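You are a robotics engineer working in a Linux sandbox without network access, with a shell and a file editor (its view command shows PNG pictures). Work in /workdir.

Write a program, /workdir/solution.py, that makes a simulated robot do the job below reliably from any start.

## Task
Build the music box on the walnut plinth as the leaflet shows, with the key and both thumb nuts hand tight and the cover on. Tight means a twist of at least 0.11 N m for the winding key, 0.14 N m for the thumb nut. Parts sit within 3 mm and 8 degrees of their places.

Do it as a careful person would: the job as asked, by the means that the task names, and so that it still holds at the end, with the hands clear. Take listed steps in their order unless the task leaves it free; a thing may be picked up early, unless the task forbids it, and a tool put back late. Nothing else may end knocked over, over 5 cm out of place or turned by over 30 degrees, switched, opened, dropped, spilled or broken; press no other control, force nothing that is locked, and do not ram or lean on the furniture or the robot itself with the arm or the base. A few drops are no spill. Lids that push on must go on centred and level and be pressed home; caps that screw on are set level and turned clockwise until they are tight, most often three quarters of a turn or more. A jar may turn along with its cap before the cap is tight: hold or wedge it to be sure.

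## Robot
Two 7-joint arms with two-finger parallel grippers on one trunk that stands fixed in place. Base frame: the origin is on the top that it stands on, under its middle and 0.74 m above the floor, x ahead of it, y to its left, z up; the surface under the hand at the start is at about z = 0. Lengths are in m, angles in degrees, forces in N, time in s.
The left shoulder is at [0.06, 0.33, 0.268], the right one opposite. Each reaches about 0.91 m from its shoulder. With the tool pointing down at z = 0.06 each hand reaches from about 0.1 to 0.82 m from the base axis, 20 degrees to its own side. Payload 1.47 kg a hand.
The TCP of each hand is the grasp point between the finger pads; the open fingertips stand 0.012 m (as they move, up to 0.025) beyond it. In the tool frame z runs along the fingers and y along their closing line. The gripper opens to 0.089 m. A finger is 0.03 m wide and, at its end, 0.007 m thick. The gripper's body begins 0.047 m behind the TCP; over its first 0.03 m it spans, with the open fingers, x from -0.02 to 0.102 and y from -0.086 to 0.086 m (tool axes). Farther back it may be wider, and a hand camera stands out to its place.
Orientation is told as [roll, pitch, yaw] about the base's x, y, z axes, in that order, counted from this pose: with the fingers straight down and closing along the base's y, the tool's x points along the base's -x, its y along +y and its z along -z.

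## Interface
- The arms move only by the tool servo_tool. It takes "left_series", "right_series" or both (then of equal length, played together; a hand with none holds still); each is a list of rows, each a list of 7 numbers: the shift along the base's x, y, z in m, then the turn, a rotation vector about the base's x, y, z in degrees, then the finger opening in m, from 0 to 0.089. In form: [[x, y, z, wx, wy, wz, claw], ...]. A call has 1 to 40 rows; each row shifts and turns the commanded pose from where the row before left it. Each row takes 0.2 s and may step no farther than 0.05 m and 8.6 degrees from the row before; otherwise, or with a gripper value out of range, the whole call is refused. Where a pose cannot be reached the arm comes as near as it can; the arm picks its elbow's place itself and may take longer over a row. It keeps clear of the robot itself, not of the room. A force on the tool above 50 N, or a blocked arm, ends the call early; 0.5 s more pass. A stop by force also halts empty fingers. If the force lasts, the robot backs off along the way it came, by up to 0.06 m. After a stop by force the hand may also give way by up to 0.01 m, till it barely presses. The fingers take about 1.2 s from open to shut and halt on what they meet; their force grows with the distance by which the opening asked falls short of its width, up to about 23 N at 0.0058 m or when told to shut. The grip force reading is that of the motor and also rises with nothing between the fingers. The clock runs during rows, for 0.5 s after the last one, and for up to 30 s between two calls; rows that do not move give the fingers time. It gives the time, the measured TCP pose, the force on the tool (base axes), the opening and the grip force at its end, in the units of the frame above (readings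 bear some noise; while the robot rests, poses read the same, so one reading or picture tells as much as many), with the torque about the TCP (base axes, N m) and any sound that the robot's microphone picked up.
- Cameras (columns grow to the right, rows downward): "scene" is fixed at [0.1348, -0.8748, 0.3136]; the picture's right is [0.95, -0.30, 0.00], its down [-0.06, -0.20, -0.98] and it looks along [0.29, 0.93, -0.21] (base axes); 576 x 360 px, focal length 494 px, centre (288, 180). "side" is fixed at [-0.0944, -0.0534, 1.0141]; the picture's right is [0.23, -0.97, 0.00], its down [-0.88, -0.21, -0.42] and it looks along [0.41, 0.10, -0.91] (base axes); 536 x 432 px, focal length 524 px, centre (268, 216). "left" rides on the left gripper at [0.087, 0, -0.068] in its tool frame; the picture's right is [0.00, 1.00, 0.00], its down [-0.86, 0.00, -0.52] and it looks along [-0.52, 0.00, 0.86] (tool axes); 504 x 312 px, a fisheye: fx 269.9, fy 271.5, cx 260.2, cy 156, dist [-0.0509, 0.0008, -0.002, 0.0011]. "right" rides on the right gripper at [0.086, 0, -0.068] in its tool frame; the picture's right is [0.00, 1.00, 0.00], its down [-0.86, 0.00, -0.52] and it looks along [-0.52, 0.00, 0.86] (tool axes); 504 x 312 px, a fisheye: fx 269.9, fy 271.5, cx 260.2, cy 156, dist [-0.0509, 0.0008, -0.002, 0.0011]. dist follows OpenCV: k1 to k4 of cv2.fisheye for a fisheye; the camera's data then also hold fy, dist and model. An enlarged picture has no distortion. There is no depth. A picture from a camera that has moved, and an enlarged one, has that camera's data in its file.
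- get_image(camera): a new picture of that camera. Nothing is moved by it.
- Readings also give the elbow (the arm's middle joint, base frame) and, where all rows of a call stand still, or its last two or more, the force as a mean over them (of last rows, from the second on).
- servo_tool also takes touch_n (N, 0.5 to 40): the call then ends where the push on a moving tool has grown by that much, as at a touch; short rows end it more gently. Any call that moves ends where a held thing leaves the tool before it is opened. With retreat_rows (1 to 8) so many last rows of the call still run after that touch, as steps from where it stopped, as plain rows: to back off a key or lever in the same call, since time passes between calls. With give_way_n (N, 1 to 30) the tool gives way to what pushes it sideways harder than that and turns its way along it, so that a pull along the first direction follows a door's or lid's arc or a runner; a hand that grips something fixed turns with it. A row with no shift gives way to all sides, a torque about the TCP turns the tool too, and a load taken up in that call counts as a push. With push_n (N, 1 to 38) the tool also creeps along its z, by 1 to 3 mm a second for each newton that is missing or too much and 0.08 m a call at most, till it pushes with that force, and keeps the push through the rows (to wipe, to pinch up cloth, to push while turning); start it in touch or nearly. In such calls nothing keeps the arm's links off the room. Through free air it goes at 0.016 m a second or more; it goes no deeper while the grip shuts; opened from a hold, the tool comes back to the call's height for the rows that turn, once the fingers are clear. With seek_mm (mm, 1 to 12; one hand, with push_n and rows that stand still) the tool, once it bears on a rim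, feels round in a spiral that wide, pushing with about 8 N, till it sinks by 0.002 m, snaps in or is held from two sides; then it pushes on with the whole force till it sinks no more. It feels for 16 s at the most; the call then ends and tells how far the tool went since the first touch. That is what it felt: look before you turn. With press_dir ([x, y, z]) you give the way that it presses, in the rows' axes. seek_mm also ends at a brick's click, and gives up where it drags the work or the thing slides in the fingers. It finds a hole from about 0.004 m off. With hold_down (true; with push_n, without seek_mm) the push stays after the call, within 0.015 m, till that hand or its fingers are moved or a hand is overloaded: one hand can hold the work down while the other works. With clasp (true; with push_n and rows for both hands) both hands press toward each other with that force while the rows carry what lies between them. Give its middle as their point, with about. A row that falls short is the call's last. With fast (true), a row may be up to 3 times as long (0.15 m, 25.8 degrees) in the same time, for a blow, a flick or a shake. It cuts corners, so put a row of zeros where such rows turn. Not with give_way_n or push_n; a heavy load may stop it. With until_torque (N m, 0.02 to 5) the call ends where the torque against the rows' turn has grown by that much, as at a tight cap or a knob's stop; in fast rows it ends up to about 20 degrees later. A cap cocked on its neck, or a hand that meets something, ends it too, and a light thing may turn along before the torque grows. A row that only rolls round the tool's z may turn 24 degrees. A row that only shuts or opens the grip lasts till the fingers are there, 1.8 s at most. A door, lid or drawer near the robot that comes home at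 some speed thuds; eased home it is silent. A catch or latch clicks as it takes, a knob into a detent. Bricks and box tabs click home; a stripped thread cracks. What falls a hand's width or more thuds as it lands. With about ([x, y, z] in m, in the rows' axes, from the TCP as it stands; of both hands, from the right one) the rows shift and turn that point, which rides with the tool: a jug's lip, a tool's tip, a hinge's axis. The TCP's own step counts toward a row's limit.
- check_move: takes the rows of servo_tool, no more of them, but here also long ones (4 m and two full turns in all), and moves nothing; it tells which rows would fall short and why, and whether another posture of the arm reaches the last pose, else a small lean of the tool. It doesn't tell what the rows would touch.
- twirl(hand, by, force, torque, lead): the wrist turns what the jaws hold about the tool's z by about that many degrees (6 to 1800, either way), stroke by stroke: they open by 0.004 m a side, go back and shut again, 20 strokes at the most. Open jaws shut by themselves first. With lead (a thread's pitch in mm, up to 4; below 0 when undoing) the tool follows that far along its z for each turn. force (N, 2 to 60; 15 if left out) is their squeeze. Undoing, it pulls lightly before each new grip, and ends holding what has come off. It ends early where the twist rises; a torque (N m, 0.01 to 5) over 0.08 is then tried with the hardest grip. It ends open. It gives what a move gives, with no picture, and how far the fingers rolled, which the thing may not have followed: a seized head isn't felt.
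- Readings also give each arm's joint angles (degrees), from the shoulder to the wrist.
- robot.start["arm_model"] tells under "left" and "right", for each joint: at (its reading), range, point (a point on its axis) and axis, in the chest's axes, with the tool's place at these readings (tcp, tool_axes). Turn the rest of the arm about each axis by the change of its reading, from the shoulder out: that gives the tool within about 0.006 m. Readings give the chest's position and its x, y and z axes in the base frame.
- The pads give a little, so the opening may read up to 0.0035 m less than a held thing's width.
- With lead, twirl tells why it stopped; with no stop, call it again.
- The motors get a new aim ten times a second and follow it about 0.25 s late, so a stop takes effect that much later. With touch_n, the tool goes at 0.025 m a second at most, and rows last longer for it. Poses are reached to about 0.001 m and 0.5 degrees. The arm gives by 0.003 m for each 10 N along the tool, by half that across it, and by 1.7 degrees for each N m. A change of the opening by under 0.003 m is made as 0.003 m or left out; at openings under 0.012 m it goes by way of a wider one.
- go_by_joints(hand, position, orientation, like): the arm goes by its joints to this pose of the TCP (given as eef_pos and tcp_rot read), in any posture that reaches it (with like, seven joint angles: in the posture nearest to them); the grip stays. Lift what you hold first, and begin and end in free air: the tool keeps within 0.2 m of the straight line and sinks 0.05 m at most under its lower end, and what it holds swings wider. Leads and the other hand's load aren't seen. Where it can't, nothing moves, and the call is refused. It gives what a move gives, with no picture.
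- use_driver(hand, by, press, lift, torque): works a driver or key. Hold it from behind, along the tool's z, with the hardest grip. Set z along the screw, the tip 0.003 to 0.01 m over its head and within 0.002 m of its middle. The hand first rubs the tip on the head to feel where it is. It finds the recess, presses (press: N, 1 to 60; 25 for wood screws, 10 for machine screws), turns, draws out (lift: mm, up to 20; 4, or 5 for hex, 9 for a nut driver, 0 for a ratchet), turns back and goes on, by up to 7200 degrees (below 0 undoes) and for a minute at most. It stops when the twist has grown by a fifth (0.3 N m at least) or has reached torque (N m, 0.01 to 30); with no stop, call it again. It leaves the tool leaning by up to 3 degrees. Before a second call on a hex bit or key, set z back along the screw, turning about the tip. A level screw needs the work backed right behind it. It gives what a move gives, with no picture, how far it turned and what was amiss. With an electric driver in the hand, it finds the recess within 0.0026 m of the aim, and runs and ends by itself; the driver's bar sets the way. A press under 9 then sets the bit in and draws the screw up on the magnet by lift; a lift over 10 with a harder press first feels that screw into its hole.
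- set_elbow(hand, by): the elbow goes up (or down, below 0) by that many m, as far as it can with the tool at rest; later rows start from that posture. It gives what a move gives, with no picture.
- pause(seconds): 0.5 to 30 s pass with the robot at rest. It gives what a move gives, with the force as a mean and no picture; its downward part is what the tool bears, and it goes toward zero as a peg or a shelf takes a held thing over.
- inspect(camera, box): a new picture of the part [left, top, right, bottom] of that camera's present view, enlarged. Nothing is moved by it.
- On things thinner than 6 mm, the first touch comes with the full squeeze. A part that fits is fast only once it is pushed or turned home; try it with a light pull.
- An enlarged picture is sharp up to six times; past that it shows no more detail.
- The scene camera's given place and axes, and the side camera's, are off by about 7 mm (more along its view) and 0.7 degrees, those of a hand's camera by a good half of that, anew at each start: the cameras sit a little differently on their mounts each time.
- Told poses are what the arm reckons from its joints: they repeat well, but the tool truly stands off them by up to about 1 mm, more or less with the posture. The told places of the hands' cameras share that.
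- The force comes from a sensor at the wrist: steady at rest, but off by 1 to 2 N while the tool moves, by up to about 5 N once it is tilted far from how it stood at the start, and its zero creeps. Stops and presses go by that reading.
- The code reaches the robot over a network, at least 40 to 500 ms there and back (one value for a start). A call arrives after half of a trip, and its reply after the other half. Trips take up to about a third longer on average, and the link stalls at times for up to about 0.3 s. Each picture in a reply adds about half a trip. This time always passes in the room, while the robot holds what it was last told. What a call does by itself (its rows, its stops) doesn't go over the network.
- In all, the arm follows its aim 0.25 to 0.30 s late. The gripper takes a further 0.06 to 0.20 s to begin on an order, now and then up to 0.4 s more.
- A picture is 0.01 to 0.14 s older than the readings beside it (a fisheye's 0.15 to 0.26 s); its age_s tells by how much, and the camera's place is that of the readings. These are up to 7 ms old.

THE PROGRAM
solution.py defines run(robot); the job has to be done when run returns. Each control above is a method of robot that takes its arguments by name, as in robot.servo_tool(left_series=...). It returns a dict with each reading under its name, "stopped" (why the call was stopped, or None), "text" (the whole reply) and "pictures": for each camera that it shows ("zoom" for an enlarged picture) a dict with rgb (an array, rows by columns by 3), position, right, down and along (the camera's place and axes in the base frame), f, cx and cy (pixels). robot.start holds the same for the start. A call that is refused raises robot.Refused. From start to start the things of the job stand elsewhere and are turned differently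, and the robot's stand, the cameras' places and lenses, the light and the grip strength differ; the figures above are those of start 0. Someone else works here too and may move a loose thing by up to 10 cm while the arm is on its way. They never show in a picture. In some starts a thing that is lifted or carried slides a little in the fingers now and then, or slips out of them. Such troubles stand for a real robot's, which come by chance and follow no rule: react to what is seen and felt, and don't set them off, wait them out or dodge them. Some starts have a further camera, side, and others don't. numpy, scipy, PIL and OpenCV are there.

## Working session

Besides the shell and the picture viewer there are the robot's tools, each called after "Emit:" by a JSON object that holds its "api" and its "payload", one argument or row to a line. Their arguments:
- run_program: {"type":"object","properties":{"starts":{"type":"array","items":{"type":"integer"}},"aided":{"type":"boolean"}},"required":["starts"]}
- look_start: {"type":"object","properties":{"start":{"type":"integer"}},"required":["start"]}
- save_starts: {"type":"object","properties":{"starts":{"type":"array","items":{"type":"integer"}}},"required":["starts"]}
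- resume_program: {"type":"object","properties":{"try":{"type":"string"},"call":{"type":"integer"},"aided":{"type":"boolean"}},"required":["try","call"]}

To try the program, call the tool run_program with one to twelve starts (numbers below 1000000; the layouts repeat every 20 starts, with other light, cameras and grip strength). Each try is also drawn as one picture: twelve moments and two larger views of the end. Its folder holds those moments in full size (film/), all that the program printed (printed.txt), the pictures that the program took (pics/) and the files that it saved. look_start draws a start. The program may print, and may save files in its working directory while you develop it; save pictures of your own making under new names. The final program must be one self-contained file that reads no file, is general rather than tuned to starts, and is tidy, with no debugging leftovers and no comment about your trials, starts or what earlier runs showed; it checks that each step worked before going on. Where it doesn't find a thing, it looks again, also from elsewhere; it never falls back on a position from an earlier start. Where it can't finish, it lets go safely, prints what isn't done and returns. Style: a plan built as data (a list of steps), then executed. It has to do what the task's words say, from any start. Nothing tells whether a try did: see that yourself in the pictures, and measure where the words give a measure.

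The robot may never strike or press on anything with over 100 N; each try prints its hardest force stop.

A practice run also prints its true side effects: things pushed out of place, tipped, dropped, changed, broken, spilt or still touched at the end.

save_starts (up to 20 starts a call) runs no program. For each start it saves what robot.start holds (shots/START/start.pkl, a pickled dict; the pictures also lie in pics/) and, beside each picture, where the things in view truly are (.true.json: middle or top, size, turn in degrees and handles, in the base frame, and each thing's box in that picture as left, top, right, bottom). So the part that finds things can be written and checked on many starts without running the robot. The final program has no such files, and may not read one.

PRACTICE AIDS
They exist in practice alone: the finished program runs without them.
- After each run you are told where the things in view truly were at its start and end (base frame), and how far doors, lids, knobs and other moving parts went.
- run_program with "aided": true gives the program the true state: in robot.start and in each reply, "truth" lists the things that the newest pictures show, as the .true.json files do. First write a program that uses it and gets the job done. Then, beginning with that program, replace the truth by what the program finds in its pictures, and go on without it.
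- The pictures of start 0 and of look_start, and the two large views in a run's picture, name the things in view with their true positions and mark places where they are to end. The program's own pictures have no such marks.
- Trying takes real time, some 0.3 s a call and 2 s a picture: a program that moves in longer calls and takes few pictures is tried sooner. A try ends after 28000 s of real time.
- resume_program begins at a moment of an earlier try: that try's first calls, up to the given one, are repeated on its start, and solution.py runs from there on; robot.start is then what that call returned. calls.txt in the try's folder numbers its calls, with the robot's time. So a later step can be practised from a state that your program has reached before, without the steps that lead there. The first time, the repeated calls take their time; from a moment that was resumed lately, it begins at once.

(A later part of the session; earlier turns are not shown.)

```bash
cd /workdir && cat src/j_moves.py src/k_plan.py
```

```text
# ---------------------------------------------------------------------------
# Picking, placing and turning
# ---------------------------------------------------------------------------

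class Moved(Trouble):
    """The work is not where it was."""


def lower(hand, target, touch=4.0, pace=1.0 * MM):
    """Goes slowly to a pose; tells whether it touched something on the way."""
    return bool(hand.glide(target, pace, touch_n=touch))


def back_off(hand, back, distance=0.05):
    hand.glide(shift(back * distance) @ hand.pose, 5 * MM, touch_n=12)


def close_on(hand, thing, grasp, back, prior):
    """Comes up to a part against the direction 'back', correcting by what the camera sees, and shuts the fingers."""
    try:
        for distance in (0.025, 0.004):
            if lower(hand, shift(back * distance) @ thing.pose @ grasp.tool, 6, 5 * MM):
                hand.failures.append(thing.pose @ grasp.tool)
                raise Trouble(f'the fingers met something on the way to the {thing.name}')
            if not track(hand, thing, thing.shape.radius + 0.008, prior):
                raise Trouble(f'the {thing.name} is not where it was')
        target = thing.pose @ grasp.tool
        hand.settle(shift(back * 0.004) @ target)
        if not lower(hand, target):
            hand.settle(target)
        hand.open_to(0)
        if not -4.5 * MM < hand.width - grasp.width < 2.5 * MM:
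            raise Trouble(f'the fingers did not close on the {thing.name}')
    except Trouble:
        hand.open_to(grasp.opening)
        back_off(hand, back)
        raise


def take_hold(hand, thing, grasp):
    hand.held, hand.hold, hand.gripped = thing, grasp.squeezed(inverse(hand.pose) @ thing.pose), hand.width


def grip(hold, thing):
    """Comes down on a standing part and shuts the fingers on it."""
    hand, thing.pose = hold.hand, hold.at
    hand.other.park()
    hand.travel(hold.tool, 0.04)
    hand.open_to(hold.grasp.opening)
    close_on(hand, thing, hold.grasp, Z, stiffness((0.6, 0.6, 0.3), 0.6))


def pick(hold, thing):
    hand = hold.hand
    grip(hold, thing)
    take_hold(hand, thing, hold.grasp)
    if lower(hand, shift(Z * 0.02) @ hand.pose, 12, 4 * MM):
        let_go(hand)
        raise Trouble(f'the {thing.name} is stuck')
    look_at_load(hand)


def hand_over(giver, taker):
    thing = giver.hand.held
    giver.hand.go(giver.at @ inverse(giver.hand.hold))
    look_at_load(giver.hand)
    thing.pose = giver.hand.pose @ giver.hand.hold
    taker.hand.open_to(taker.grasp.opening)
    taker.hand.go(thing.pose @ taker.grasp.tool @ shift(Z * -0.09))
    close_on(taker.hand, thing, taker.grasp, -taker.tool[:3, 2], stiffness(1, 0.6))
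    giver.hand.held = None
    take_hold(taker.hand, thing, taker.grasp)
    giver.hand.open_to(giver.grasp.opening)
    giver.hand.glide(giver.hand.pose @ shift(Z * -0.09), 0.01)
    giver.hand.park()
    look_at_load(taker.hand)


def let_go(hand):
    hand.release()
    hand.open_to(hand.width + 0.011)
    back_off(hand, Z)


def aim(hand, goals):
    """The best of the goals for the load as it now sits in the fingers."""
    grasp = Grasp(inverse(hand.hold), hand.width + MM, hand.width + 0.011, None)
    hold = best_hold(hand, hand.held, grasp, goals)[1]
    if hold is None:
        raise Trouble(f'the {hand.held.name} cannot be put there as it is held')
    return hold.at


def put_aside(hand):
    """Sets the load down on a bare stretch of the table."""
    hand.other.park()
    goal = aim(hand, spare_poses(hand, hand.held, hand.held.kind.rests))
    hand.travel(goal @ inverse(hand.hold), 0.02)
    lower(hand, shift(Z * 0.004) @ goal @ inverse(hand.hold), 4, 4 * MM)
    lower(hand, shift(Z * -0.003) @ goal @ inverse(hand.hold), 2.5, 0.5 * MM)
    let_go(hand)


def height_over(hand, host, seat):
    return (hand.pose @ hand.hold)[2, 3] - (host.pose @ seat)[2, 3]


def line_up(hand, host, seat, rise):
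    """Looks at the load and at its host, brings the load straight above its seat and lowers it to that height."""
    look_at_load(hand)
    if not track(hand, host, 0.09, stiffness((1, 1, 0.2), (0.1, 0.1, 1))):
        raise Moved(f'the {host.name} is not where it was')
    target, middle = host.pose @ seat @ inverse(hand.hold), hand.hold[:3, 3]
    for height in (max(rise, height_over(hand, host, seat)), rise):
        hand.expect_free(hand.glide(shift(Z * height) @ target, 4 * MM, middle, touch_n=6))
    hand.settle(shift(Z * rise) @ target, middle)


def put(hand, host, seat, entry, stop):
    """Lowers the held part from where it first meets the others (entry) to where it stops, both above its seat."""
    line_up(hand, host, seat, entry + 0.005)
    for _ in range(3):
        line_up(hand, host, seat, entry + 0.002)
        for touch in (4, 4, 6, 9):
            touched = lower(hand, shift(Z * (stop - 0.003 - height_over(hand, host, seat))) @ hand.pose, touch, 0.6 * MM)
            if not touched or height_over(hand, host, seat) < stop + 2 * MM:
                return
            force = hand.reading('force') * (1, 1, 0)
            hand.glide(shift(np.round(force / max(1.0, np.abs(force).max())) * MM) @ hand.pose)
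        if lower(hand, shift(Z * (entry + 0.005 - height_over(hand, host, seat))) @ hand.pose, 14, 2 * MM):
            return
    raise Trouble(f'the {hand.held.name} does not go home')


def twirl(hand, twist):
    """Runs a knurled nut down its thread until it resists with this twist (N m)."""
    for _ in range(6):
        stopped = hand.move('twirl', hand=hand.name, by=1440, force=15, torque=twist, lead=1.0)
        if 'rose to the torque' in (stopped or ''):
            return True
    return False


def wind(hand, twist):
    """Turns a winged key clockwise, half a turn at a stroke, until it resists with this twist (N m)."""
    for _ in range(20):
        height, unloaded = hand.pose[2, 3], hand.reading('wrist_torque')[2]
        if hand.roll(np.clip(100 - hand.wound, 30, 190), push_n=3, until_torque=0.12):
            for _ in range(8):
                hand.roll(6)
                hand.pause()
                if abs(hand.reading('wrist_torque')[2] - unloaded) > twist:
                    return True
        again = upright(hand.pose, hand.pose[:3, 3])
        again[2, 3] = height - 0.4 * MM
        hand.open_to(0.045)
        hand.glide(again)
        hand.roll(-180, 20)
        hand.open_to(0)
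    return False


# ---------------------------------------------------------------------------
# The steps. An attempt at one ends with its check, and raises Trouble if that fails.
# ---------------------------------------------------------------------------

@dataclass
class Calibrate:
    hand: int

    def __str__(self):
        return f'calibrating the {("left", "right")[self.hand]} camera'

    def attempt(self, bench):
        hand = bench.hands[self.hand]
        if not calibrate(hand):
            hand.other.park()
            view_by(hand, np.array([bench.random.uniform(0.2, 0.35), 0.15 * hand.side, 0]), 0.2, 0.4, (0, 20), [])
            if not calibrate(hand):
                raise Trouble('the fingers are not seen')


class Survey:
    def __str__(self):
        return 'finding the plinth and the parts'

    def attempt(self, bench):
        survey(bench)
        if not bench.plinth.known:
            raise Trouble('the plinth is not found')


@dataclass
class Tune:
    hand: int

    def __str__(self):
        return f'tuning the {("left", "right")[self.hand]} camera'

    def attempt(self, bench):
        hand = bench.hands[self.hand]
        parts = [t.middle for t in bench.things.values() if t.known and t.kind.grips and t.kind is not COVER]
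        spot = min(parts + [bench.plinth.middle], key=lambda p: np.linalg.norm(p - (0.3, 0.18 * hand.side, 0)))
        if not tune(hand, spot):
            survey(bench)
            raise Trouble('its views do not agree')


class Measure:
    def __str__(self):
        return 'measuring the plinth'

    def attempt(self, bench):
        locate(bench, bench.plinth)


@dataclass
class Mount:
    """Sets a part on its seat on the host. From the seat up (mm): entry is where it first meets
    the others, stop is where it comes to rest if it is not turned. It is pressed home with press (N)."""
    part: str
    host: str
    at: tuple
    entry: float
    stop: float = 0
    press: float = 8

    def __str__(self):
        return f'mounting the {self.part}'

    def goals(self, bench):
        kind = bench.things[self.part].kind
        seat = bench.things[self.host].pose @ shift(np.multiply(self.at, MM))
        return [seat @ twin for twin in (turns(Z, ROUND) if self.stop else kind.twins)]

    def nearest_goal(self, bench):
        return min(self.goals(bench), key=lambda goal: np.linalg.norm(turn_between(goal, bench.things[self.part].pose)))

    def fits(self, bench, highest):
        """Whether the part was last seen on its seat, at most so many mm above it."""
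        thing, goal = bench.things[self.part], self.nearest_goal(bench)
        x, y, z = offset(goal, thing.pose, thing.shape.middle)[:3] / MM
        spins = self.stop or thing.kind.folds == ROUND
        askew = (angle(goal[:3, :3] @ thing.kind.axis, thing.pose[:3, :3] @ thing.kind.axis) if spins
                 else np.linalg.norm(turn_between(goal, thing.pose)))
        return np.hypot(x, y) < 2.6 and -2.5 < z < highest + 1.8 and askew < 6

    def is_seated(self, bench, highest):
        """Looks at the part and, if it only just misses its seat, at the plinth."""
        thing = bench.things[self.part]
        locate(bench, thing)
        if not self.fits(bench, highest) and np.linalg.norm(thing.middle - bench.plinth.middle) < 0.11:
            locate(bench, bench.plinth)
            locate(bench, thing)
        return self.fits(bench, highest)

    def fetch(self, bench):
        """Takes the part; tells the hand that holds it in the end."""
        thing = bench.things[self.part]
        holds = plan_fetch(bench, thing, self.goals(bench))
        if holds is None:
            pick(plan_shift(bench, thing)[0], thing)
            raise Trouble(f'the {thing.name} has to be taken from another place')
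        pick(holds[0], thing)
        if holds[-1].hand is not holds[0].hand:
            hand_over(*holds[1:3])
        return holds[-1].hand

    def deliver(self, hand):
        bench, host = hand.bench, hand.bench.things[self.host]
        for _ in range(3):
            goal = aim(hand, self.goals(bench))
            hand.other.park()
            hand.travel(goal @ inverse(hand.hold), self.entry * MM + 0.02)
            try:
                return put(hand, host, inverse(host.pose) @ goal, self.entry * MM, self.stop * MM)
            except Moved:
                hand.park()
                locate(bench, bench.plinth)
        raise Trouble(f'the {host.name} is not seen past the {self.part}')

    def attempt(self, bench):
        thing = bench.things[self.part]
        look_round(bench, thing)
        if not self.is_seated(bench, self.stop):
            hand = self.fetch(bench)
            self.deliver(hand)
            if self.press:
                lower(hand, shift(Z * -(2 + 0.5 * self.press) * MM) @ hand.pose, self.press - 4, 0.5 * MM)
            let_go(hand)
            if not self.is_seated(bench, self.stop):
                raise Trouble(f'the {thing.name} does not sit on its seat')
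        if not self.stop:
            thing.pose = self.nearest_goal(bench)
        thing.mounted = True


@dataclass
class Tighten:
    """Turns a mounted part down its thread, by the given means, until it resists with a twist (N m)."""
    mount: Mount
    means: callable
    twist: float

    def __str__(self):
        return f'tightening the {self.mount.part}'

    def attempt(self, bench):
        thing = bench.things[self.mount.part]
        if not self.mount.is_seated(bench, self.mount.stop):
            raise Trouble(f'the {thing.name} is not on its thread')
        thing.pose = upright(thing.pose, thing.middle)
        hold = plan_upright(bench, thing)
        grip(hold, thing)
        try:
            tight = self.means(hold.hand, self.twist)
        finally:
            thing.pose = hold.hand.pose @ inverse(hold.grasp.tool)
            hold.hand.open_to(hold.grasp.opening)
            back_off(hold.hand, Z)
        if not (tight and self.mount.is_seated(bench, 0)):
            raise Trouble(f'the {thing.name} is not tight on its seat')


def make_plan():
    """The leaflet's steps in their order."""
    key = Mount('winding key', 'bedplate', (*ARBOR, 22), entry=8, stop=3, press=0)
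    first_nut = Mount('first thumb nut', 'plinth', (*STUDS[0], 44.8), entry=15.2, stop=7, press=0)
    second_nut = Mount('second thumb nut', 'plinth', (*STUDS[1], 44.8), entry=15.2, stop=7, press=0)
    return [
        Calibrate(0),
        Calibrate(1),
        Survey(),
        Tune(0),
        Tune(1),
        Measure(),
        Mount('bedplate', 'plinth', (0, 0, 24), entry=36),
        Mount('spring barrel', 'bedplate', (*ARBOR, 6), entry=24),
        key,
        Tighten(key, wind, 0.2),
        Mount('cylinder', 'bedplate', (11, 12, 21.5), entry=11.5),
        Mount('governor', 'bedplate', (66, 8, 6), entry=8),
        Mount('comb', 'plinth', (11, -21, 34.8), entry=25.2),
        first_nut,
        Tighten(first_nut, twirl, 0.25),
        second_nut,
        Tighten(second_nut, twirl, 0.25),
        Mount('cover', 'plinth', (0, 0, 18), entry=6, press=18),
    ]


# ---------------------------------------------------------------------------
# Carrying out the plan
# ---------------------------------------------------------------------------

ATTEMPTS = 7


def empty_hands(bench):
    """Sets down whatever is held: on a bare place or, failing that, on whatever lies below."""
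    for hand in bench.hands:
        with contextlib.suppress(Trouble):
            if hand.held:
                put_aside(hand)
        with contextlib.suppress(Trouble):
            if hand.held:
                lower(hand, shift(Z * -hand.pose[2, 3]) @ hand.pose, 4, 3 * MM)
                let_go(hand)


def carry_out(step, bench):
    for _ in range(ATTEMPTS):
        try:
            step.attempt(bench)
            return True
        except Trouble as trouble:
            print(f'While {step}: {trouble}.')
            empty_hands(bench)
    return False


def run(robot):
    bench = Bench(robot)
    undone = list(itertools.dropwhile(lambda step: carry_out(step, bench), make_plan()))
    for hand in bench.hands:
        with contextlib.suppress(Trouble):
            hand.park()
    print('Not done: ' + ', '.join(map(str, undone)) + '.' if undone else 'The music box is built.')
```

```bash
cd /workdir && cat src/c_parts.py; cat dev/kin.py
```

```text
# ---------------------------------------------------------------------------
# The parts of the music box and what stands round them (mm)
# ---------------------------------------------------------------------------

STUDS = ((-14, -21), (36, -21))
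ARBOR = (-54, 8)
ALONG_X, ALONG_Y = (2, 0, 1), (0, 2, 1)


def peg(radius, zs, at):
    return lathe([(radius, zs[0]), (radius, zs[1] - 1), (radius - 1, zs[1])], 'steel', at)


def fork(x, y, foot, slot, stuff):
    prongs = [[(y + s * u, slot + v) for u, v in ((3, 0), (8, 0), (8, 10), (5.6, 10), (3, 6))] for s in (1, -1)]
    return [block((x - 2, x + 2), (y - 8, y + 8), (foot, slot), stuff)] + [
        prism(prong, (x - 2, x + 2), stuff, ALONG_X) for prong in prongs]


def rectangle(x, y, z):
    return [(x, y, z), (-x, y, z), (-x, -y, z), (x, -y, z)]


def plinth_shape():
    platform = Solid([rectangle(81, 41, 18), rectangle(81, 41, 22), rectangle(79, 39, 24)], 'walnut')
    return Shape([pillow(95, 55, (3, 18), 3, 'walnut'), platform] + [peg(3, (24, 60), at) for at in STUDS], spacing=1.5)


def bedplate_shape():
    solids = [block((-75, 75), (-29, 29), (0, 6), 'brass'), block((-23.9, 45.9), (-27.9, -14.1), (6, 10.8), 'brass'),
              peg(3, (6, 30), ARBOR), peg(2, (6, 14), (66, 1)), peg(2, (6, 14), (66, 15))]
    solids += fork(-30, 12, 6, 19, 'brass') + fork(52, 12, 6, 19, 'brass')
    return Shape(solids, [hole(3.4, 10.8, at) for at in STUDS] + [hole(3.4, 0, at, -1) for at in STUDS], 1.2)


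def barrel_shape():
    return Shape([lathe([(17, 0), (17, 3)], 'brass'), lathe([(16.55, 3), (16.55, 16)], 'steel')],
                 [hole(4.15, 16), hole(4.15, 0, facing=-1)], 0.7)


def key_shape():
    wing = np.array([(0, 10.05), (5.3, 10.05), (15, 12.7), (16.6, 14.6), (16.6, 19.6), (15.6, 21.7), (13.2, 22.7), (0, 19.6)])
    return Shape([lathe([(6, 0), (6, 10)], 'brass')] + [
        prism(wing * (s, 1), (-2.4, 2.4), 'brass', ALONG_Y, True) for s in (1, -1)], [hole(3.9, 0, facing=-1)], 0.5)


def cylinder_shape():
    pieces = [([(10.8, -32), (10.8, 34.6)], 'brass'), ([(12.3, -35), (12.3, -32)], 'steel'),
              ([(4, -38), (4, 38)], 'brass'), ([(2, -44), (2.5, -43.5), (2.5, 43.5), (2, 44)], 'steel')]
    return Shape([lathe(profile, stuff, axes=ALONG_X) for profile, stuff in pieces], spacing=0.8)


def governor_shape():
    return Shape([block((-6.9, 6.9), (-12.9, 12.9), zs, 'blue') for zs in ((0, 9.85), (10.15, 19.6))] + [
        lathe([(1.5, 19.6), (1.5, 34)], 'steel'), block((-1, 1), (-10.9, 10.9), (24, 32.6), 'brass')], spacing=0.7)


def comb_shape():
    return Shape([block((-34.82, 34.82), (-6.8, 6.8), (0, 10), 'steel'), block((-29.9, 32.9), (6.8, 20.7), (8.5, 10), 'steel')],
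                 [hole(3.55, z, (x, 0), facing) for x in (-25, 25) for z, facing in ((10, 1), (0, -1))])


def nut_shape():
    return Shape([lathe([(6.5, 0), (6.5, 8)], 'brass'), lathe([(11.05, 8), (11.05, 18)], 'brass')],
                 [hole(3.25, 18), hole(3.5, 0, facing=-1)], 0.5)


def cover_shape():
    shell = Solid([oblong(85, 45, 4, 0), oblong(85, 45, 4, 59), oblong(84.2, 44.2, 3.5, 61), oblong(82, 42, 2, 62)], 'clear', True)
    knob = [lathe([(4.8, 62), (4.8, 67)], 'brass'), lathe([(8.9, 67), (8.9, 75), (7, 77)], 'brass')]
    inner_rim = np.array(rectangle(82.5, 42.5, 0)) * MM, np.array([-Y, X, Y, -X])
    return Shape([shell] + knob, [inner_rim])


def movement_board_shape():
    rails = [block((x - 5, x + 5), (24, 72), (8, 17), 'board') for x in (-53, 53)]
    return Shape([block((-100, 100), (-95, 95), (0, 8), 'board'), lathe([(11, 8), (11, 12)], 'board', (66, -48))] + rails,
                 [hole(7, 12, (66, -48))], 2)


def cover_board_shape():
    solids = [block((-110, 110), (-115, 115), (0, 8), 'board'), block((26, 90), (-35, -21), (8, 16), 'board')]
    return Shape(solids + fork(-86, -22, 8, 21, 'board') + fork(-4, -22, 8, 21, 'board'), spacing=2)


def leaflet_shape():
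    sheet = prism([(-96, 4), (-92.3, 4), (56.2, 263.5), (53.3, 265)], (-210, 210), 'paper', ALONG_X)
    return Shape([block((-210, 210), (-96, 96), (0, 4), 'paper'), sheet], spacing=4, grain=3)


def turns(axis, count):
    return [turn(axis * 360 * k / count) for k in range(count)]


def lying(rotvec, height):
    return shift(Z * height * MM) @ turn(rotvec)


@dataclass(frozen=True)
class Grip:
    """The fingers close along 'across' on the point 'at', their tips reaching 'depth' past it (mm); a poor grip has a cost."""
    at: tuple
    across: tuple
    width: float
    depth: float
    cost: float = 0


@dataclass(eq=False)
class Kind:
    """A shape, how it is gripped, the turns that leave it the same, and the ways it can lie on a flat."""
    shape: Shape
    grips: tuple = ()
    axis: np.ndarray = None
    folds: int = 1
    rests: tuple = (np.eye(4),)

    @property
    def twins(self):
        return turns(Z if self.axis is None else self.axis, self.folds)

    @property
    def floors(self):
        """The heights (mm) that it may lie at; what is not to be gripped stands flat on the table."""
        return (0, 8, 15, 24, 31) if self.grips else (0,)

    @property
    def lookalikes(self):
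        """The turns that leave its outline much the same."""
        rotvecs = np.outer((90, 180, 270), Z) if not self.grips else 180 * np.eye(3) if len(self.rests) > 1 else [180 * Z]
        return [np.eye(4)] + [turn(rotvec, self.shape.middle) for rotvec in rotvecs]


ROUND = 24
UPRIGHT = np.eye(4)
LEAFLET = Kind(leaflet_shape())
PLINTH = Kind(plinth_shape())
BEDPLATE = Kind(bedplate_shape(), tuple(Grip((2 + x, 0, 3), (0, 1, 0), 58, 2.3, abs(x) / 4) for x in (0, 26, -26, 48, -48)))
BARREL = Kind(barrel_shape(), (Grip((0, 0, 10), (0, 1, 0), 33, 6),), Z, ROUND, (UPRIGHT, lying(X * 180, 16), lying(X * 90, 17)))
KEY = Kind(key_shape(), (Grip((0, 0, 17), (0, 1, 0), 5, 5), Grip((0, 0, 15), (1, 0, 0), 34, 4), Grip((0, 0, 5), (1, 0, 0), 12, 5)),
           Z, 2, (UPRIGHT, lying(X * 105, 8.4)))
CYLINDER = Kind(cylinder_shape(), (Grip((0, 0, 0), (0, 1, 0), 22, 8),), X, ROUND,
                (lying(Y * 0, 11), lying(Y * 12, 19), lying(Y * -12, 19)))
GOVERNOR = Kind(governor_shape(), (Grip((0, 0, 13), (0, 1, 0), 26, 7),), Z, 2, (UPRIGHT, lying(Y * 90, 7), lying(X * 90, 13)))
COMB = Kind(comb_shape(), (Grip((0, 0, 5.5), (1, 0, 0), 70, 4.5),), rests=(UPRIGHT, lying(X * 180, 10), lying(X * 90, 6.8)))
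NUT = Kind(nut_shape(), (Grip((0, 0, 14), (0, 1, 0), 22, 4.5),), Z, ROUND, (UPRIGHT, lying(X * 180, 18), lying(X * 90, 11)))
COVER = Kind(cover_shape(), tuple(Grip((0, 0, 72), across, 18, 7.5) for across in ((0, 1, 0), (1, 0, 0))), Z, 2)

# Everything on the table, in the order in which it is searched for: large things first.
KINDS = {'leaflet': LEAFLET, 'plinth': PLINTH, 'bedplate': BEDPLATE, 'cover': COVER, 'comb': COMB,
         'cylinder': CYLINDER, 'spring barrel': BARREL, 'first thumb nut': NUT, 'second thumb nut': NUT, 'winding key': KEY,
         'governor': GOVERNOR, 'cover board': Kind(cover_board_shape()), 'movement board': Kind(movement_board_shape())}

ARM_FOOT = Shape([lathe([(62, 0), (62, 10)], 'robot'), lathe([(48, 10), (45, 150)], 'robot')], spacing=3)
ROBOT_FEET = [(ARM_FOOT, shift((0.06, 0.33, 0))), (ARM_FOOT, shift((0.06, -0.33, 0))),
              (Shape([lathe([(50, 0), (50, 45)], 'robot')], spacing=3), np.eye(4))]


def fingertip(opening):
    """How far the fingertips stand beyond the TCP at this opening (both in mm)."""
    return np.interp(opening, (0, 14, 22, 33, 45, 58, 70, 89), (24.4, 25, 25, 24.6, 23.7, 21.4, 18.9, 12))


@functools.lru_cache(None)
def gripper_shape(opening):
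    """The gripper in the tool frame at an opening in whole mm. Its camera does not hide things from itself."""
    pad, tip = opening / 2, fingertip(opening)
    out, back = (np.interp(opening, (0, 20, 58, 89), v) for v in ((50, 58, 74, 86), (-46, -48, -56, -66)))
    solids = [Solid([rectangle(20, 48, -47), rectangle(37, 50, -140), rectangle(40, 40, -190)], 'robot'),
              block((-56, -30), (-18, 18), (-115, -75), 'robot'),
              prism([(96, -62), (109, -85), (85, -101), (35, -130), (35, -118), (71, -76)], (-14, 14), 'clear', ALONG_Y)]
    for s in (1, -1):
        link = [(pad, tip - 40), (pad + 17, tip - 42), (out, back), (out, back - 12), (45, -92), (0.75 * pad, -50)]
        solids += [block((-15.3, 15.3), (s * pad, s * (pad + 7)), (tip - 40, tip), 'robot'),
                   block((-14, 14), (s * (pad + 7), s * (pad + 13)), (tip - 42, tip - 15), 'robot'),
                   prism(cv2.convexHull(np.float32(link))[:, 0] * (s, 1), (-16, 16), 'robot', ALONG_X)]
    return Shape(solids, spacing=2.5)


def open_fingers_shape():
    """The outline of the wide open fingers in the tool frame: pads, plates and ribs."""
    layers = ((14.4, -25.6, 10.9, 44.4, 47.5), (15, -28.6, 12.35, 47.5, 52.1), (7, -28.6, -1.9, 52.1, 59.1))
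    shape = Shape([prism([(x, z + (back + tip) / 2) for x, z, _ in oblong(half, (tip - back) / 2, 2, 0)],
                         (s * inner, s * outer), 'robot', ALONG_Y) for half, back, tip, inner, outer in layers for s in (1, -1)],
                  spacing=0.7)
    shape.crease[:] = False
    return shape


OPEN_FINGERS = open_fingers_shape()
# kinematic stand-in: no vision, no contact
exec(open('/workdir/dev/ds.py').read())
import copy
def truth_of(s):
    out={}
    for f in glob.glob(f'/workdir/shots/{s}/pics/*.true.json'):
        for t in json.load(open(f))['things']: out[t['name'],tuple(t['centre'])]=t
    return list(out.values())
def from_truth(bench,truth):
    truth=list(truth)
    for n,t in bench.things.items():
        x=[x for x in truth if x['name']==TRUE.get(n,n)][0]; truth.remove(x); mid=t.shape.middle if n!='plinth' else np.array([0,0,.03])
        R=turn(Z*x['yaw'])
        if x['tilt']>20: R=R@(turn(X*x['tilt']) if n!='governor' else turn(Y*90) if x['centre'][2]<0.01 or 0.0135<x['centre'][2]<0.017 else turn(X*90))
        t.pose=shift(np.array(x['centre']))@R@shift(-mid); t.known=True
class Kin:
    class Refused(Exception): pass
    def __init__(s,n): s.start=pickle.load(open(f'/workdir/shots/{n}/start.pkl','rb')); s.r={k:v for k,v in s.start.items() if k!='pictures'}; s.warn=[]; s.n=0; s.via=0
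    def set(s,h,q):
        T=h.chain.tools(q[None])[0]; s.r=dict(s.r); s.r[h.name+'_joint angles']=q; s.r[h.name+'_eef_pos']=T[:3,3]
        s.r[h.name+'_tcp_rot']=Rotation.from_matrix(T[:3,:3]@DOWN[:3,:3]).as_euler('xyz',degrees=True); s.r['stopped']=None
        room=h.room(q[None],False)[0]
        if room<0: s.warn.append(f'{s.step}: {h.name} room {room*1e3:.0f}')
    def servo_tool(s,left_series=None,right_series=None,**k):
        h=s.bench.hands[left_series is None]; T=h.pose; q=h.joints; s.n+=1
        for row in left_series or right_series:
            T=shift(row[:3])@turn(row[3:6],T[:3,3])@T; (q,),ok=h.chain.solve(T,[q])
        if not ok[0]: s.warn.append(f'{s.step}: {h.name} glide falls short {np.round(q)}')
        s.set(h,q); s.r[h.name+'_grip_width']=max(row[6],s.widths.get(h.name,0)); return s.r
    def go_by_joints(s,hand,position,orientation,like): s.n+=1; s.set(s.bench.hands[hand=='right'],np.array(like)); return s.r
    def pause(s,seconds): s.r['stopped']=None; return s.r
class Dummy: pass
def _look(self,point,radius): v=Dummy(); v.camera=self.pose@self.camera; return v
Hand.look=_look
def take_stock(bench,views,names=KINDS): pass
def study(bench,thing):
    radius=thing.shape.radius+0.02; views_of(bench,thing.middle,radius,0.16+0.7*radius,FROM_ASIDE,2); return True
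def track(hand,thing,radius,prior): return True
def look_at_load(hand): pass
def calibrate(hand): return True
def tune(hand,point): return True
def twirl(hand,twist): hand.glide(shift(Z*-0.007)@hand.pose); return True
def wind(hand,twist): hand.roll(100-hand.wound); hand.roll(-180); hand.glide(shift(Z*-0.003)@hand.pose); return True
_close_on=close_on
def close_on(hand,thing,grasp,back,prior): hand.bench.robot.widths[hand.name]=grasp.width; _close_on(hand,thing,grasp,back,prior)
_put=put
def put(hand,host,seat,entry,stop): _put(hand,host,seat,entry,stop); hand.glide(shift(Z*(stop-height_over(hand,host,seat)))@hand.pose)
_lower=lower
def lower(hand,target,touch=4.0,pace=MM): return False if pace==0.5*MM else _lower(hand,target,touch,5*MM)
_plan_fetch=plan_fetch
def plan_fetch(bench,thing,goals):
    t0=time.time(); H=_plan_fetch(bench,thing,goals); bench.robot.plans.append(thing.name.split()[-1][:4]+':'+(''.join(f"{h.hand.name[0]}{angle(h.tool[:3,2],-Z):.0f}" for h in H[::len(H)-1]) + '*'*(len(H)>2) if H else 'NONE')+'(%.0fs)'%(time.time()-t0)); return H
def simulate(n,change=None):
    robot=Kin(n); robot.widths={}; robot.plans=[]; bench=robot.bench=Bench(robot); from_truth(bench,truth_of(n)); t0=time.time(); said=[]
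    if change: change(bench)
    global print
    real=print; print=lambda s: said.append(s)
    try:
        for step in make_plan():
            robot.step=str(step); ok=carry_out(step,bench)
            if not ok: said.append('FAILED '+str(step)); break
    finally: print=real
    print(n,'%.0fs'%(time.time()-t0),' '.join(robot.plans),flush=True)
    for s in said+sorted(set(robot.warn)): print('    ',s,flush=True)
    return bench
if __name__=='__main__':
    for n in map(int,sys.argv[1:]): simulate(n)
```

```bash
cd /workdir && cat dev/ds.py dev/x5.py dev/x6.py dev/dbg.py dev/see.sh
```

```text
import pickle, sys, json, time, glob, os
for f in sorted(glob.glob('/workdir/src/*.py')): exec(open(f).read())
from PIL import Image
np.set_printoptions(precision=2,suppress=True,linewidth=190)
def show(T): return f"{np.round(T[:3,3]/MM,1)} {np.round(Rotation.from_matrix(T[:3,:3]).as_euler('xyz',degrees=True),1)}"
TRUE={'plinth':'walnut plinth','cylinder':'pinned cylinder','governor':'fan governor','comb':'steel comb','cover':'clear cover','leaflet':'music box leaflet','first thumb nut':'thumb nut','second thumb nut':'thumb nut'}
class FakeRobot:
    class Refused(Exception): pass
    def __init__(s,d): s.start=pickle.load(open(d+'/start.pkl','rb'))
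class Run:
    def __init__(s,pat):
        s.dir=d=sorted(glob.glob('/workdir/runs/'+pat))[-1]; s.meta={}; pics=sorted(glob.glob(d+'/pics/*_zoom.png'),key=lambda p:int(os.path.basename(p).split('_')[0]))
        with open(d+'/views.pkl','rb') as f:
            M=[]
            while f.peek(1): M.append(pickle.load(f))
        for m,p in zip(M,pics[len(pics)-len(M):]): m['path']=p; s.meta[m['call']]=m
        if os.path.exists(d+'/sets.pkl'): s.sets=pickle.load(open(d+'/sets.pkl','rb'))
        s.tune=pickle.load(open(d+'/tune.pkl','rb')) if os.path.exists(d+'/tune.pkl') and os.environ.get('TUNED') else {}
        s.truth=M[-1]['truth']
    def cast(s,h):
        if not hasattr(s,'casts'): s.casts={}
        if h not in s.casts:
            hi=int(h=='right'); C=[c for c in sorted(s.meta) if s.meta[c]['hand']==h]; m=s.meta[C[0]]; l=s.meta[C[-1]]
            v=View(dict(m,rgb=np.array(Image.open(m['path']).convert('RGB'))),inverse(l['hands'][hi][1])@l['camera'],np.zeros(3),[])
            s.casts[h]=np.median(sample(v.smooth(3),v.project(OPEN_FINGERS.inner_points[0][1])[0][None])[0],0)*(0,1,1)
        return s.casts[h]
    def view(s,call):
        m=s.meta[call]; v=View(dict(m,rgb=np.array(Image.open(m['path']).convert('RGB'))),m['camera']@s.tune.get(m['hand'],np.eye(4)),m['cast'] if 'cast' in m else s.cast(m['hand']),[(gripper_shape(w),T) for w,T,_,_ in m['hands']]); v.call=call; return v
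    def views(s,calls): return [s.view(c) for c in calls]
    def bench(s,call=None):
        b=Bench(FakeRobot(s.dir))
        if call:
            for n,v in s.meta[call]['things'].items(): t=b.things[n]; t.pose,t.known,t.mounted=v
        return b
def err(truth,t,T=None):
    T=t.pose if T is None else T
    m=apply(T,t.shape.middle if t.name!='plinth' else [0,0,.03]); c=[x for x in truth if x['name']==TRUE.get(t.name,t.name)]
    if not c: return np.zeros(3),0,0
    x=min(c,key=lambda x:np.linalg.norm(m-x['centre'])); yaw=np.degrees(np.arctan2(T[1,0],T[0,0])); k=t.kind
    per=360/(k.folds if k.axis is Z else 1); dy=0 if per<20 else (yaw-x['yaw']+per/2)%per-per/2
    return (m-x['centre'])/MM,dy,0 if k is CYLINDER else angle(T[:3,2],Z)-x['tilt']
def overlay(v,items,im=None,col=(0,255,255)):
    im=v.rgb.copy() if im is None else im
    for sh,T in items:
        i=sh.visible(apply(inverse(T),v.eye)); P=apply(T,sh.points[i]); P=P[v.unblocked(P)][::2]; uv=v.project(P)[0]
        for x,y in np.round(uv[v.inside(uv,1)]).astype(int): im[y,x]=col; im[y,x+1]=col
    return im
def sheet(ims,cols,path='/workdir/pics/t.png',scale=1):
    h=max(i.shape[0] for i in ims); w=max(i.shape[1] for i in ims); rows=-(-len(ims)//cols); S=np.zeros((rows*h,cols*w,3),np.uint8)
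    for k,i in enumerate(ims): S[k//cols*h:k//cols*h+i.shape[0],k%cols*w:k%cols*w+i.shape[1]]=i if i.ndim==3 else i[...,None]
    Image.fromarray(cv2.resize(S,None,fx=scale,fy=scale,interpolation=cv2.INTER_AREA)).save(path)
DATA=[100,101,102,103,104,105,106,108,111,113,116,119]
__name__='x'; exec(open('/workdir/dev/kin.py').read())
_travel=Hand.travel
def travel(self,target,least=0.0):
    try: _travel(self,target,least)
    except NoWay:
        if least:
            sys.stdout.write(f'{self.name} {show(target)} other q {self.other.joints.round()} {show(self.other.pose)}\n')
            Q=self.chain.postures(target); sys.stdout.write(f'{self.room(Q,False)*1e3} alone {self.room(Q,False,True)*1e3}\n')
            o=self.other.chain; B=self.chain.balls(Q[:1])[0]; O=o.balls(self.other.joints[None])[0]; D=np.linalg.norm(B[:,None]-O,axis=-1)-o.ball_radius-self.chain.ball_radius[:,None]
            i,j=np.unravel_index(D.argmin(),D.shape); sys.stdout.write(f'links {self.chain.ball_link[i]} {o.ball_link[j]} {B[i]} {O[j]}\n'); sys.exit()
        raise
Hand.travel=travel
simulate(int(sys.argv[1]))
exec(open('/workdir/dev/ds.py').read())
b=Bench(FakeRobot('/workdir/runs/030_start100'))
for h in b.hands:
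    for q in ((80,-8,-80,75,0,100,0),(80,-8,-85,65,0,110,0),(85,-10,-85,60,0,120,0)):
        q=np.array([q],float); B=h.chain.balls(q)[0]; print(h.name,q,show(h.chain.tools(q)[0]),'room %.0f'%(1e3*h.room(q)[0]),'link1',B[h.chain.ball_link==1][0],'ymin',np.abs(B[:,1]).min().round(2),'zmax',B[:,2].max().round(2))


# ======== development only ========
import time, pickle, os, sys, traceback
from PIL import Image
np.set_printoptions(precision=2,suppress=True,linewidth=200)
def show(T): return f"{np.round(T[:3,3]/MM,1)} {np.round(Rotation.from_matrix(T[:3,:3]).as_euler('xyz',degrees=True),1)}"
TRUE={'plinth':'walnut plinth','cylinder':'pinned cylinder','governor':'fan governor','comb':'steel comb','cover':'clear cover','leaflet':'music box leaflet','first thumb nut':'thumb nut','second thumb nut':'thumb nut'}
class DBG: n=0; t0=time.time(); bench=None; calls=0; truth=[]; score=None; views=[]; last=None; start=None; resume=None; stop=None
def log(*a):
    with open('log.txt','a') as f: print('[%4d %4.0f %4.0f]'%(DBG.calls,DBG.bench.readings['time_s'] if DBG.bench else 0,time.time()-DBG.t0),*a,file=f)
def overlay(v,items):
    im=v.rgb.copy()
    for sh,T in items:
        i=sh.visible(apply(inverse(T),v.eye)); P=apply(T,sh.points[i]); P=P[v.unblocked(P)][::2]; uv=v.project(P)[0]
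        for x,y in np.round(uv[v.inside(uv,1)]).astype(int): im[y,x]=(0,255,255); im[y,x+1]=(0,255,255)
    return im
def snap(tag,views,items):
    Image.fromarray(np.hstack([overlay(v,items) for v in views])).save(f'f{DBG.calls:04d}_{tag.replace(" ","_")}.jpg',quality=85)
def versus(t,T=None):
    T=t.pose if T is None else T
    m=apply(T,t.shape.middle if t.name!='plinth' else [0,0,.03]); c=[x for x in DBG.truth if x['name']==TRUE.get(t.name,t.name)]
    if not c: return ''
    x=min(c,key=lambda x:np.linalg.norm(m-x['centre'])); yaw=np.degrees(np.arctan2(T[1,0],T[0,0]))
    return f"ERR {np.round((m-x['centre'])/MM,1)} yaw {(yaw-x['yaw']+180)%360-180:.0f} tilt {angle(T[:3,2],Z):.0f}/{x['tilt']}"
_call=Bench.call
def call(self,control,**k):
    DBG.bench=self; DBG.calls+=1
    try: r=_call(self,control,**k)
    except NoWay as e: DBG.calls-=1; log('!REFUSED',control,k.get('hand'),np.round(k.get('like',0)).astype(int),'' if 'no way' in str(e) else e); raise
    if r.get('truth') and control=='inspect':
        names={x['name'] for x in r['truth']}; DBG.truth=[x for x in DBG.truth if x['name'] not in names]+list(r['truth'])
    if control in('servo_tool','go_by_joints','twirl'):
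        h=k.get('hand') or ('left' if 'left_series' in k else 'right'); H=[x for x in self.hands if x.name==h][0]
        extra={a:b for a,b in k.items() if a in('touch_n','push_n','until_torque','seek_mm','by','torque','lead')}
        rows=k.get(h+'_series'); d=np.round(np.sum(rows,0)[:6]*[1e3,1e3,1e3,1,1,1],1) if rows else ''
        log('.',control[:5],h[0],len(rows) if rows else '',d,extra or '','->',np.round(np.array(r[h+'_eef_pos'])*1e3,1),r[h+'_tcp_rot'],'F',r[h+'_force'],'Tz',r[h+'_wrist_torque'][2],'w %.1f'%(r[h+'_grip_width']*1e3),'q',np.round(r[h+'_joint angles']).astype(int),'room %.0f'%(1e3*H.room(H.joints[None],False)[0]),(r['stopped'] or '')[:70],*[l for l in r['text'].split('\n') if not l.startswith(("stopped","left joints","right joints","left_",'right_','chest','time_s','truth'))])
    elif control=='pause': log('. pause',*[(h.name[0],r[h.name+'_force'],r[h.name+'_wrist_torque'][2]) for h in self.hands if h.opening==0])
    return r
Bench.call=call
_look=Hand.look
def look(self,point,radius):
    v=_look(self,point,radius); v.call=DBG.calls; DBG.last=v
    meta=dict(call=DBG.calls,f=v.f,cx=v.centre[0]+.5,cy=v.centre[1]+.5,camera=v.camera,cast=self.cast,hands=[(round(h.width/MM),h.pose,h.held and h.held.name,h.hold) for h in self.bench.hands],hand=self.name,truth=DBG.truth,things={n:(t.pose,t.known,t.mounted) for n,t in self.bench.things.items()})
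    with open('views.pkl','ab') as f: pickle.dump(meta,f)
    return v
Hand.look=look
_edge_score=edge_score
def edge_score(*a,**k):
    DBG.score=_edge_score(*a,**k); DBG.scored=a; return DBG.score
_turned_right=turned_right
def turned_right(kind,T,views,others):
    r=_turned_right(kind,T,views,others); DBG.tr=(r,kind,views); return r
_study=study
def study(bench,thing):
    before=thing.middle; ok=_study(bench,thing); (s,T),kind,views=DBG.tr
    log('STUDY' if ok else '!STUDY',thing.name,'%.2f'%s,show(T),'moved %.1f'%(np.linalg.norm(apply(T,thing.shape.middle)-before)/MM),versus(thing,T),[v.call for v in views]); snap('study_'+thing.name,views,[(kind.shape,T)]); return ok
_take_stock=take_stock
def take_stock(bench,views,names=KINDS):
    old={n:(t.pose,t.known) for n,t in bench.things.items()}; _take_stock(bench,views,names); log('STOCK',[v.call for v in views])
    for n in names:
        t=bench.things[n]
        if t.mounted and n!='plinth' or t in [h.held for h in bench.hands]: continue
        if not t.known: log('!  missing',n)
        elif not old[n][1] or np.linalg.norm(apply(old[n][0],t.shape.middle)-t.middle)>0.004:
            kind,others=bench.looks(t); log('   found' if not old[n][1] else '!  moved',n,'%.2f'%merit(kind.shape,t.pose,views,others),show(t.pose),versus(t))
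        else:
            e=versus(t)
            if e and np.linalg.norm(eval(','.join(e[e.index('['):e.index(']')+1].replace('[ ','[').split()).replace('[,','[').replace(',]',']')))>8: log('!  stale',n,e)
    for k in range(0,len(views),4): snap(f'stock{k}',views[k:k+4],bench.standing())
_track=track
def track(hand,thing,radius,prior):
    T0=thing.pose; ok=_track(hand,thing,radius,prior); T=DBG.scored[1]; o=offset(T0,T,thing.shape.middle)
    log('track' if ok else '!track',thing.name,'%.2f'%DBG.score,'moved',np.round(o[:3]/MM,1),np.round(np.degrees(o[3:]),1),versus(thing,T)); snap('track_'+thing.name,[DBG.last],[(thing.shape,T)]); return ok
_look_at_load=look_at_load
def look_at_load(hand):
    h0=hand.hold; t=hand.held
    try: _look_at_load(hand)
    finally:
        if hand.held:
            T=hand.pose@hand.hold; o=offset(h0,hand.hold,t.shape.middle)
            log('load',t.name,'%.2f'%_edge_score(t.shape,T,[DBG.last]),'moved',np.round(o[:3]/MM,1),np.round(np.degrees(o[3:]),1),versus(t,T)); snap('load_'+t.name,[DBG.last],[(t.shape,T)])
_plan_fetch=plan_fetch
def plan_fetch(bench,thing,goals):
    H=_plan_fetch(bench,thing,goals); log('PLAN',thing.name,H and [(h.hand.name[0],round(h.grasp.width/MM),'tilt %.0f'%angle(h.tool[:3,2],-Z)) for h in H]); return H
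_calibrate=calibrate
def calibrate(hand):
    c=hand.camera; ok=_calibrate(hand); o=offset(c,hand.camera,np.zeros(3)); log('CAL' if ok else '!CAL',hand.name,'%.2f'%DBG.score,o[:3]/MM,np.degrees(o[3:])); return ok
_tune=tune
def tune(hand,point):
    c=hand.camera; ok=_tune(hand,point); o=offset(np.eye(4),inverse(c)@hand.camera,np.zeros(3)); log('TUNE' if ok else '!TUNE',hand.name,o[:3]/MM,np.degrees(o[3:])); return ok
_fits=Mount.fits
def fits(self,bench,highest):
    r=_fits(self,bench,highest); t=bench.things[self.part]; o=offset(self.nearest_goal(bench),t.pose,t.shape.middle)
    if np.linalg.norm(o[:3])<0.05: log('SEAT' if r else '!SEAT',self.part,np.round(o[:3]/MM,1),np.round(np.degrees(o[3:]),1))
    return r
Mount.fits=fits
def save(bench,index):
    pickle.dump({'step':index,'calls':DBG.calls,'things':{n:(t.pose,t.known,t.mounted,t.misses) for n,t in bench.things.items()},'hands':[(h.camera,h.cast,h.opening,h.held and h.held.name,h.hold,h.gripped,h.parked) for h in bench.hands],'readings':{k:v for k,v in bench.readings.items() if k!='pictures'}},open(f'state{DBG.calls:04d}.pkl','wb'))
def restore(bench,path):
    S=pickle.load(open(path,'rb')); DBG.calls=S['calls']
    for n,v in S['things'].items(): t=bench.things[n]; t.pose,t.known,t.mounted,t.misses=v
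    for h,(m,c,o,held,hold,g,p) in zip(bench.hands,S['hands']): h.camera,h.cast,h.opening,h.held,h.hold,h.gripped,h.parked=m,c,o,held and bench.things[held],hold,g,p
    return S
_print=print
def print(*a,**k):
    if 'file' in k: return _print(*a,**k)
    log('!!',*a); _print(*a,**k)
def _wrap(cls):
    inner=cls.attempt
    def attempt(self,bench):
        index=[str(s) for s in _make_plan()].index(str(self)); save(bench,index); log('==',self); return inner(self,bench)
    cls.attempt=attempt
for _c in (Calibrate,Survey,Tune,Measure,Mount,Tighten): _wrap(_c)
_make_plan=make_plan
def make_plan(): return _make_plan()[DBG.first:DBG.stop]
DBG.first=0
_init=Bench.__init__
def init(self,robot):
    if DBG.resume:
        now=robot.start; robot.start=pickle.load(open(os.path.dirname(DBG.resume)+'/start.pkl','rb')); _init(self,robot)
        S=restore(self,DBG.resume); DBG.first=S['step']; self.readings=now if 'left_eef_pos' in now else S['readings']
    else: _init(self,robot)
    pickle.dump(robot.start,open('start.pkl','wb')); DBG.bench=self
Bench.__init__=init
#!/bin/sh
# see.sh RUN [pattern] : condensed log
cd /workdir; d=$(ls -d runs/${1:-}* | tail -1); echo $d; grep -E "${2:-^\[[^]]*\] [^.]}" $d/log.txt | sed -E 's/ q \[[^]]*\]//; s/ +/ /g; s/\[ /[/g; s/ \]/]/g; s/-?0\.([] ])/0\1/g; s/thumb nut/nut/' | cut -c1-${3:-200}
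```

```bash
cd /workdir && cat src/b_shape.py
```

```text
# ---------------------------------------------------------------------------
# Shapes: unions of convex solids, given in mm
# ---------------------------------------------------------------------------

class Solid:
    """A convex solid lofted through rings of corners. Round ones show no edges along their side."""

    def __init__(self, rings, stuff, round_sides=False):
        self.rings, self.stuff, self.round_sides = np.array(rings, float) * MM, stuff, round_sides
        rings, after = self.rings, np.roll(self.rings, -1, 1)
        middle = rings.mean((0, 1))
        sides = unit(np.cross(after[1:] - rings[:-1], rings[1:] - after[:-1]))
        sides *= np.sign(((rings[1:] + rings[:-1] - 2 * middle) * sides).sum(-1, keepdims=True))
        cap = unit(np.cross(rings[0], after[0]).sum(0))
        cap *= np.sign(cap @ (rings[-1].mean(0) - middle))
        ends = np.broadcast_to(cap, (1,) + sides.shape[1:])
        self.faces = np.concatenate([-ends, sides, ends])
        self.normals = np.vstack([-cap, cap, sides.reshape(-1, 3)])
        self.offsets = (self.normals * np.vstack([rings[0, 0], rings[-1, 0], rings[1:].reshape(-1, 3)])).sum(1)

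    def edges(self):
        """Start, end, the normals of the two faces that meet there, and whether it is a crease."""
        rings, sides = self.rings, self.faces[1:-1]
        hoops = (rings, np.roll(rings, -1, 1), self.faces[:-1], self.faces[1:])
        seams = (rings[:-1], rings[1:], np.roll(sides, 1, 1), sides)
        a, b, n1, n2 = (np.vstack([h.reshape(-1, 3), s.reshape(-1, 3)]) for h, s in zip(hoops, seams))
        crease = (n1 * n2).sum(1) < 0.85
        crease[rings.size // 3:] &= not self.round_sides
        return a, b, n1, n2, crease


def circle(radius, z, at=(0, 0), corners=32):
    a = np.linspace(0, 2 * np.pi, corners, endpoint=False)
    return np.column_stack([at[0] + radius * np.cos(a), at[1] + radius * np.sin(a), np.full(corners, z)])


def lathe(profile, stuff, at=(0, 0), axes=(0, 1, 2)):
    """A turned solid from (radius, height) pairs; axes puts its own x, y, z in another order."""
    return Solid([circle(r, z, at)[:, axes] for r, z in profile], stuff, True)


def prism(outline, span, stuff, axes=(0, 1, 2), round_sides=False):
    return Solid([np.array([(u, v, w) for u, v in outline])[:, axes] for w in span], stuff, round_sides)


def block(xs, ys, zs, stuff):
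    return prism([(xs[0], ys[0]), (xs[1], ys[0]), (xs[1], ys[1]), (xs[0], ys[1])], zs, stuff)


def oblong(x, y, radius, z):
    """A ring of corners round a rectangle of these half sizes, with rounded corners."""
    return [(sx * (x - radius) + radius * np.cos(a), sy * (y - radius) + radius * np.sin(a), z)
            for k, (sx, sy) in enumerate(((1, 1), (-1, 1), (-1, -1), (1, -1)))
            for a in np.radians(90 * k + np.array([0, 30, 60, 90]))]


def pillow(x, y, zs, radius, stuff):
    """A block with all its edges rounded."""
    a = np.radians([5, 35, 62, 90])
    steps = list(zip(radius * (1 - np.sin(a)), radius * (1 - np.cos(a))))
    levels = [(inset, zs[0] + rise) for inset, rise in steps] + [(inset, zs[1] - rise) for inset, rise in steps[::-1]]
    return Solid([oblong(x - inset, y - inset, radius - inset, z) for inset, z in levels], stuff, True)


def hole(radius, z, at=(0, 0), facing=1):
    """The rim of a hole in a face that looks up (1) or down (-1)."""
    return circle(radius, z, at, 24) * MM, facing * Z


class Hull:
    """The faces of several convex solids."""

    def __init__(self, solids):
        self.normals = np.vstack([s.normals for s in solids])
        self.offsets = np.concatenate([s.offsets for s in solids])
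        self.firsts = np.cumsum([0] + [len(s.offsets) for s in solids[:-1]])

    def distance(self, points):
        """About how far the points are from the solids; below 0 inside them."""
        return np.maximum.reduceat(points @ self.normals.T - self.offsets, self.firsts, axis=1).min(1)

    def hides(self, points, eye, grown=-0.2 * MM):
        """Whether a solid lies between each point and the eye."""
        near = (points @ self.normals.T - (self.offsets + grown)).astype(np.float32)
        far = (eye @ self.normals.T - (self.offsets + grown)).astype(np.float32)
        with np.errstate(divide='ignore', invalid='ignore'):
            t = near / (near - far)
        enter = np.maximum.reduceat(np.where(near > 0, np.where(far > 0, 2, t), 0), self.firsts, axis=1)
        leave = np.minimum.reduceat(np.where(far > 0, t, 1), self.firsts, axis=1)
        return (enter < leave).any(1)


class Shape:
    """Solids and rims, with points strewn along their edges. Its grain tells how coarsely it is matched to pictures."""

    def __init__(self, solids, rims=(), spacing=1.0, grain=1):
        self.solids, self.rims, self.grain = solids, rims, grain
        self.hull, self.opaque = Hull(solids), Hull([s for s in solids if s.stuff != 'clear'])
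        self.corners = np.vstack([s.rings.reshape(-1, 3) for s in solids])
        self.middle = (self.corners.min(0) + self.corners.max(0)) / 2
        self.radius = np.linalg.norm(self.corners - self.middle, axis=1).max()
        a, b, n1, n2, crease = self.edges()
        length = np.linalg.norm(b - a, axis=1)
        counts = np.maximum(1, np.round(length / (spacing * MM))).astype(int)
        self.edge_of = k = np.repeat(np.arange(len(a)), counts)
        self.share = np.concatenate([(np.arange(n) + 0.5) / n for n in counts])
        self.points = a[k] + (b - a)[k] * self.share[:, None]
        self.tangents, self.n1, self.n2, self.crease = unit(b - a)[k], n1[k], n2[k], crease[k]
        self.weights = np.minimum(1, (length / counts)[k] / (spacing * MM))
        behind, before, beside = (self.hull.distance(self.points + 0.1 * MM * d) < 0
                                  for d in (self.n1 - self.n2, self.n2 - self.n1, self.n1 + self.n2))
        self.seam = (behind | before) & ~beside & ((self.n1 * self.n2).sum(1) < 0.3)
        frame = np.vstack([self.corners, self.points])
        self.frame = frame[np.unique(np.round(frame / (2 * MM)), axis=0, return_index=True)[1]]

    def inner_points(self):
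        """Points strewn through the solids of each stuff, and the solids of other stuff that may hide them."""
        random, strewn = np.random.default_rng(0), {}
        solids = [s for s in self.solids if s.stuff != 'clear']
        sizes = np.array([np.prod(np.sort(np.ptp(s.rings, axis=(0, 1)))[1:]) for s in solids])
        for s, size in zip(solids, sizes):
            points = random.uniform(s.rings.min((0, 1)), s.rings.max((0, 1)), (1000, 3))
            points = points[Hull([s]).distance(points) < -0.08 * np.ptp(s.rings, axis=(0, 1)).min()]
            strewn.setdefault(s.stuff, []).extend(points[:max(4, int(60 * size / sizes.sum()))])
        return [(stuff, np.array(points), [s for s in solids if s.stuff != stuff]) for stuff, points in strewn.items()]

    def bodies(self, eye):
        """Each stuff with its inner points that no other stuff hides from an eye."""
        for stuff, points, others in self.inner_points:
            yield stuff, points[~Hull(others).hides(points, eye)] if others else points

    def edges(self):
        parts = [s.edges() for s in self.solids]
        for rim, normals in self.rims:
            normals = np.broadcast_to(normals, rim.shape)
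            parts.append((rim, np.roll(rim, -1, 0), normals, normals, np.ones(len(rim), bool)))
        return (np.concatenate(c) for c in zip(*parts))

    def visible(self, eye):
        """Indices of the edge points that an eye at this place sees as creases or as the outline."""
        rays = eye - self.points
        a, b = (rays * self.n1).sum(1) > 0, (rays * self.n2).sum(1) > 0
        seen = np.flatnonzero(np.where(self.crease, a | b, a != b) & ~self.seam)
        return seen[~self.opaque.hides(self.points[seen], eye)]


def joined(pieces):
    """One shape made of several (shape, pose)."""
    solids = [Solid(apply(T, s.rings) / MM, s.stuff, s.round_sides) for shape, T in pieces for s in shape.solids]
    return Shape(solids, [(apply(T, rim), normals @ T[:3, :3].T) for shape, T in pieces for rim, normals in shape.rims], 1.5)


def gap(a, A, b, B, far=0.03):
    """The room between two shapes at these poses, up to far; below 0 where they cut into each other."""
    room = far
    if np.linalg.norm(apply(A, a.middle) - apply(B, b.middle)) > a.radius + b.radius + far:
        return room
    for one, other, T in ((a, b, inverse(B) @ A), (b, a, inverse(A) @ B)):
        points = apply(T, one.frame)
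        points = points[((points > other.corners.min(0) - room) & (points < other.corners.max(0) + room)).all(1)]
        if len(points):
            room = min(room, other.hull.distance(points).min())
    return room
```

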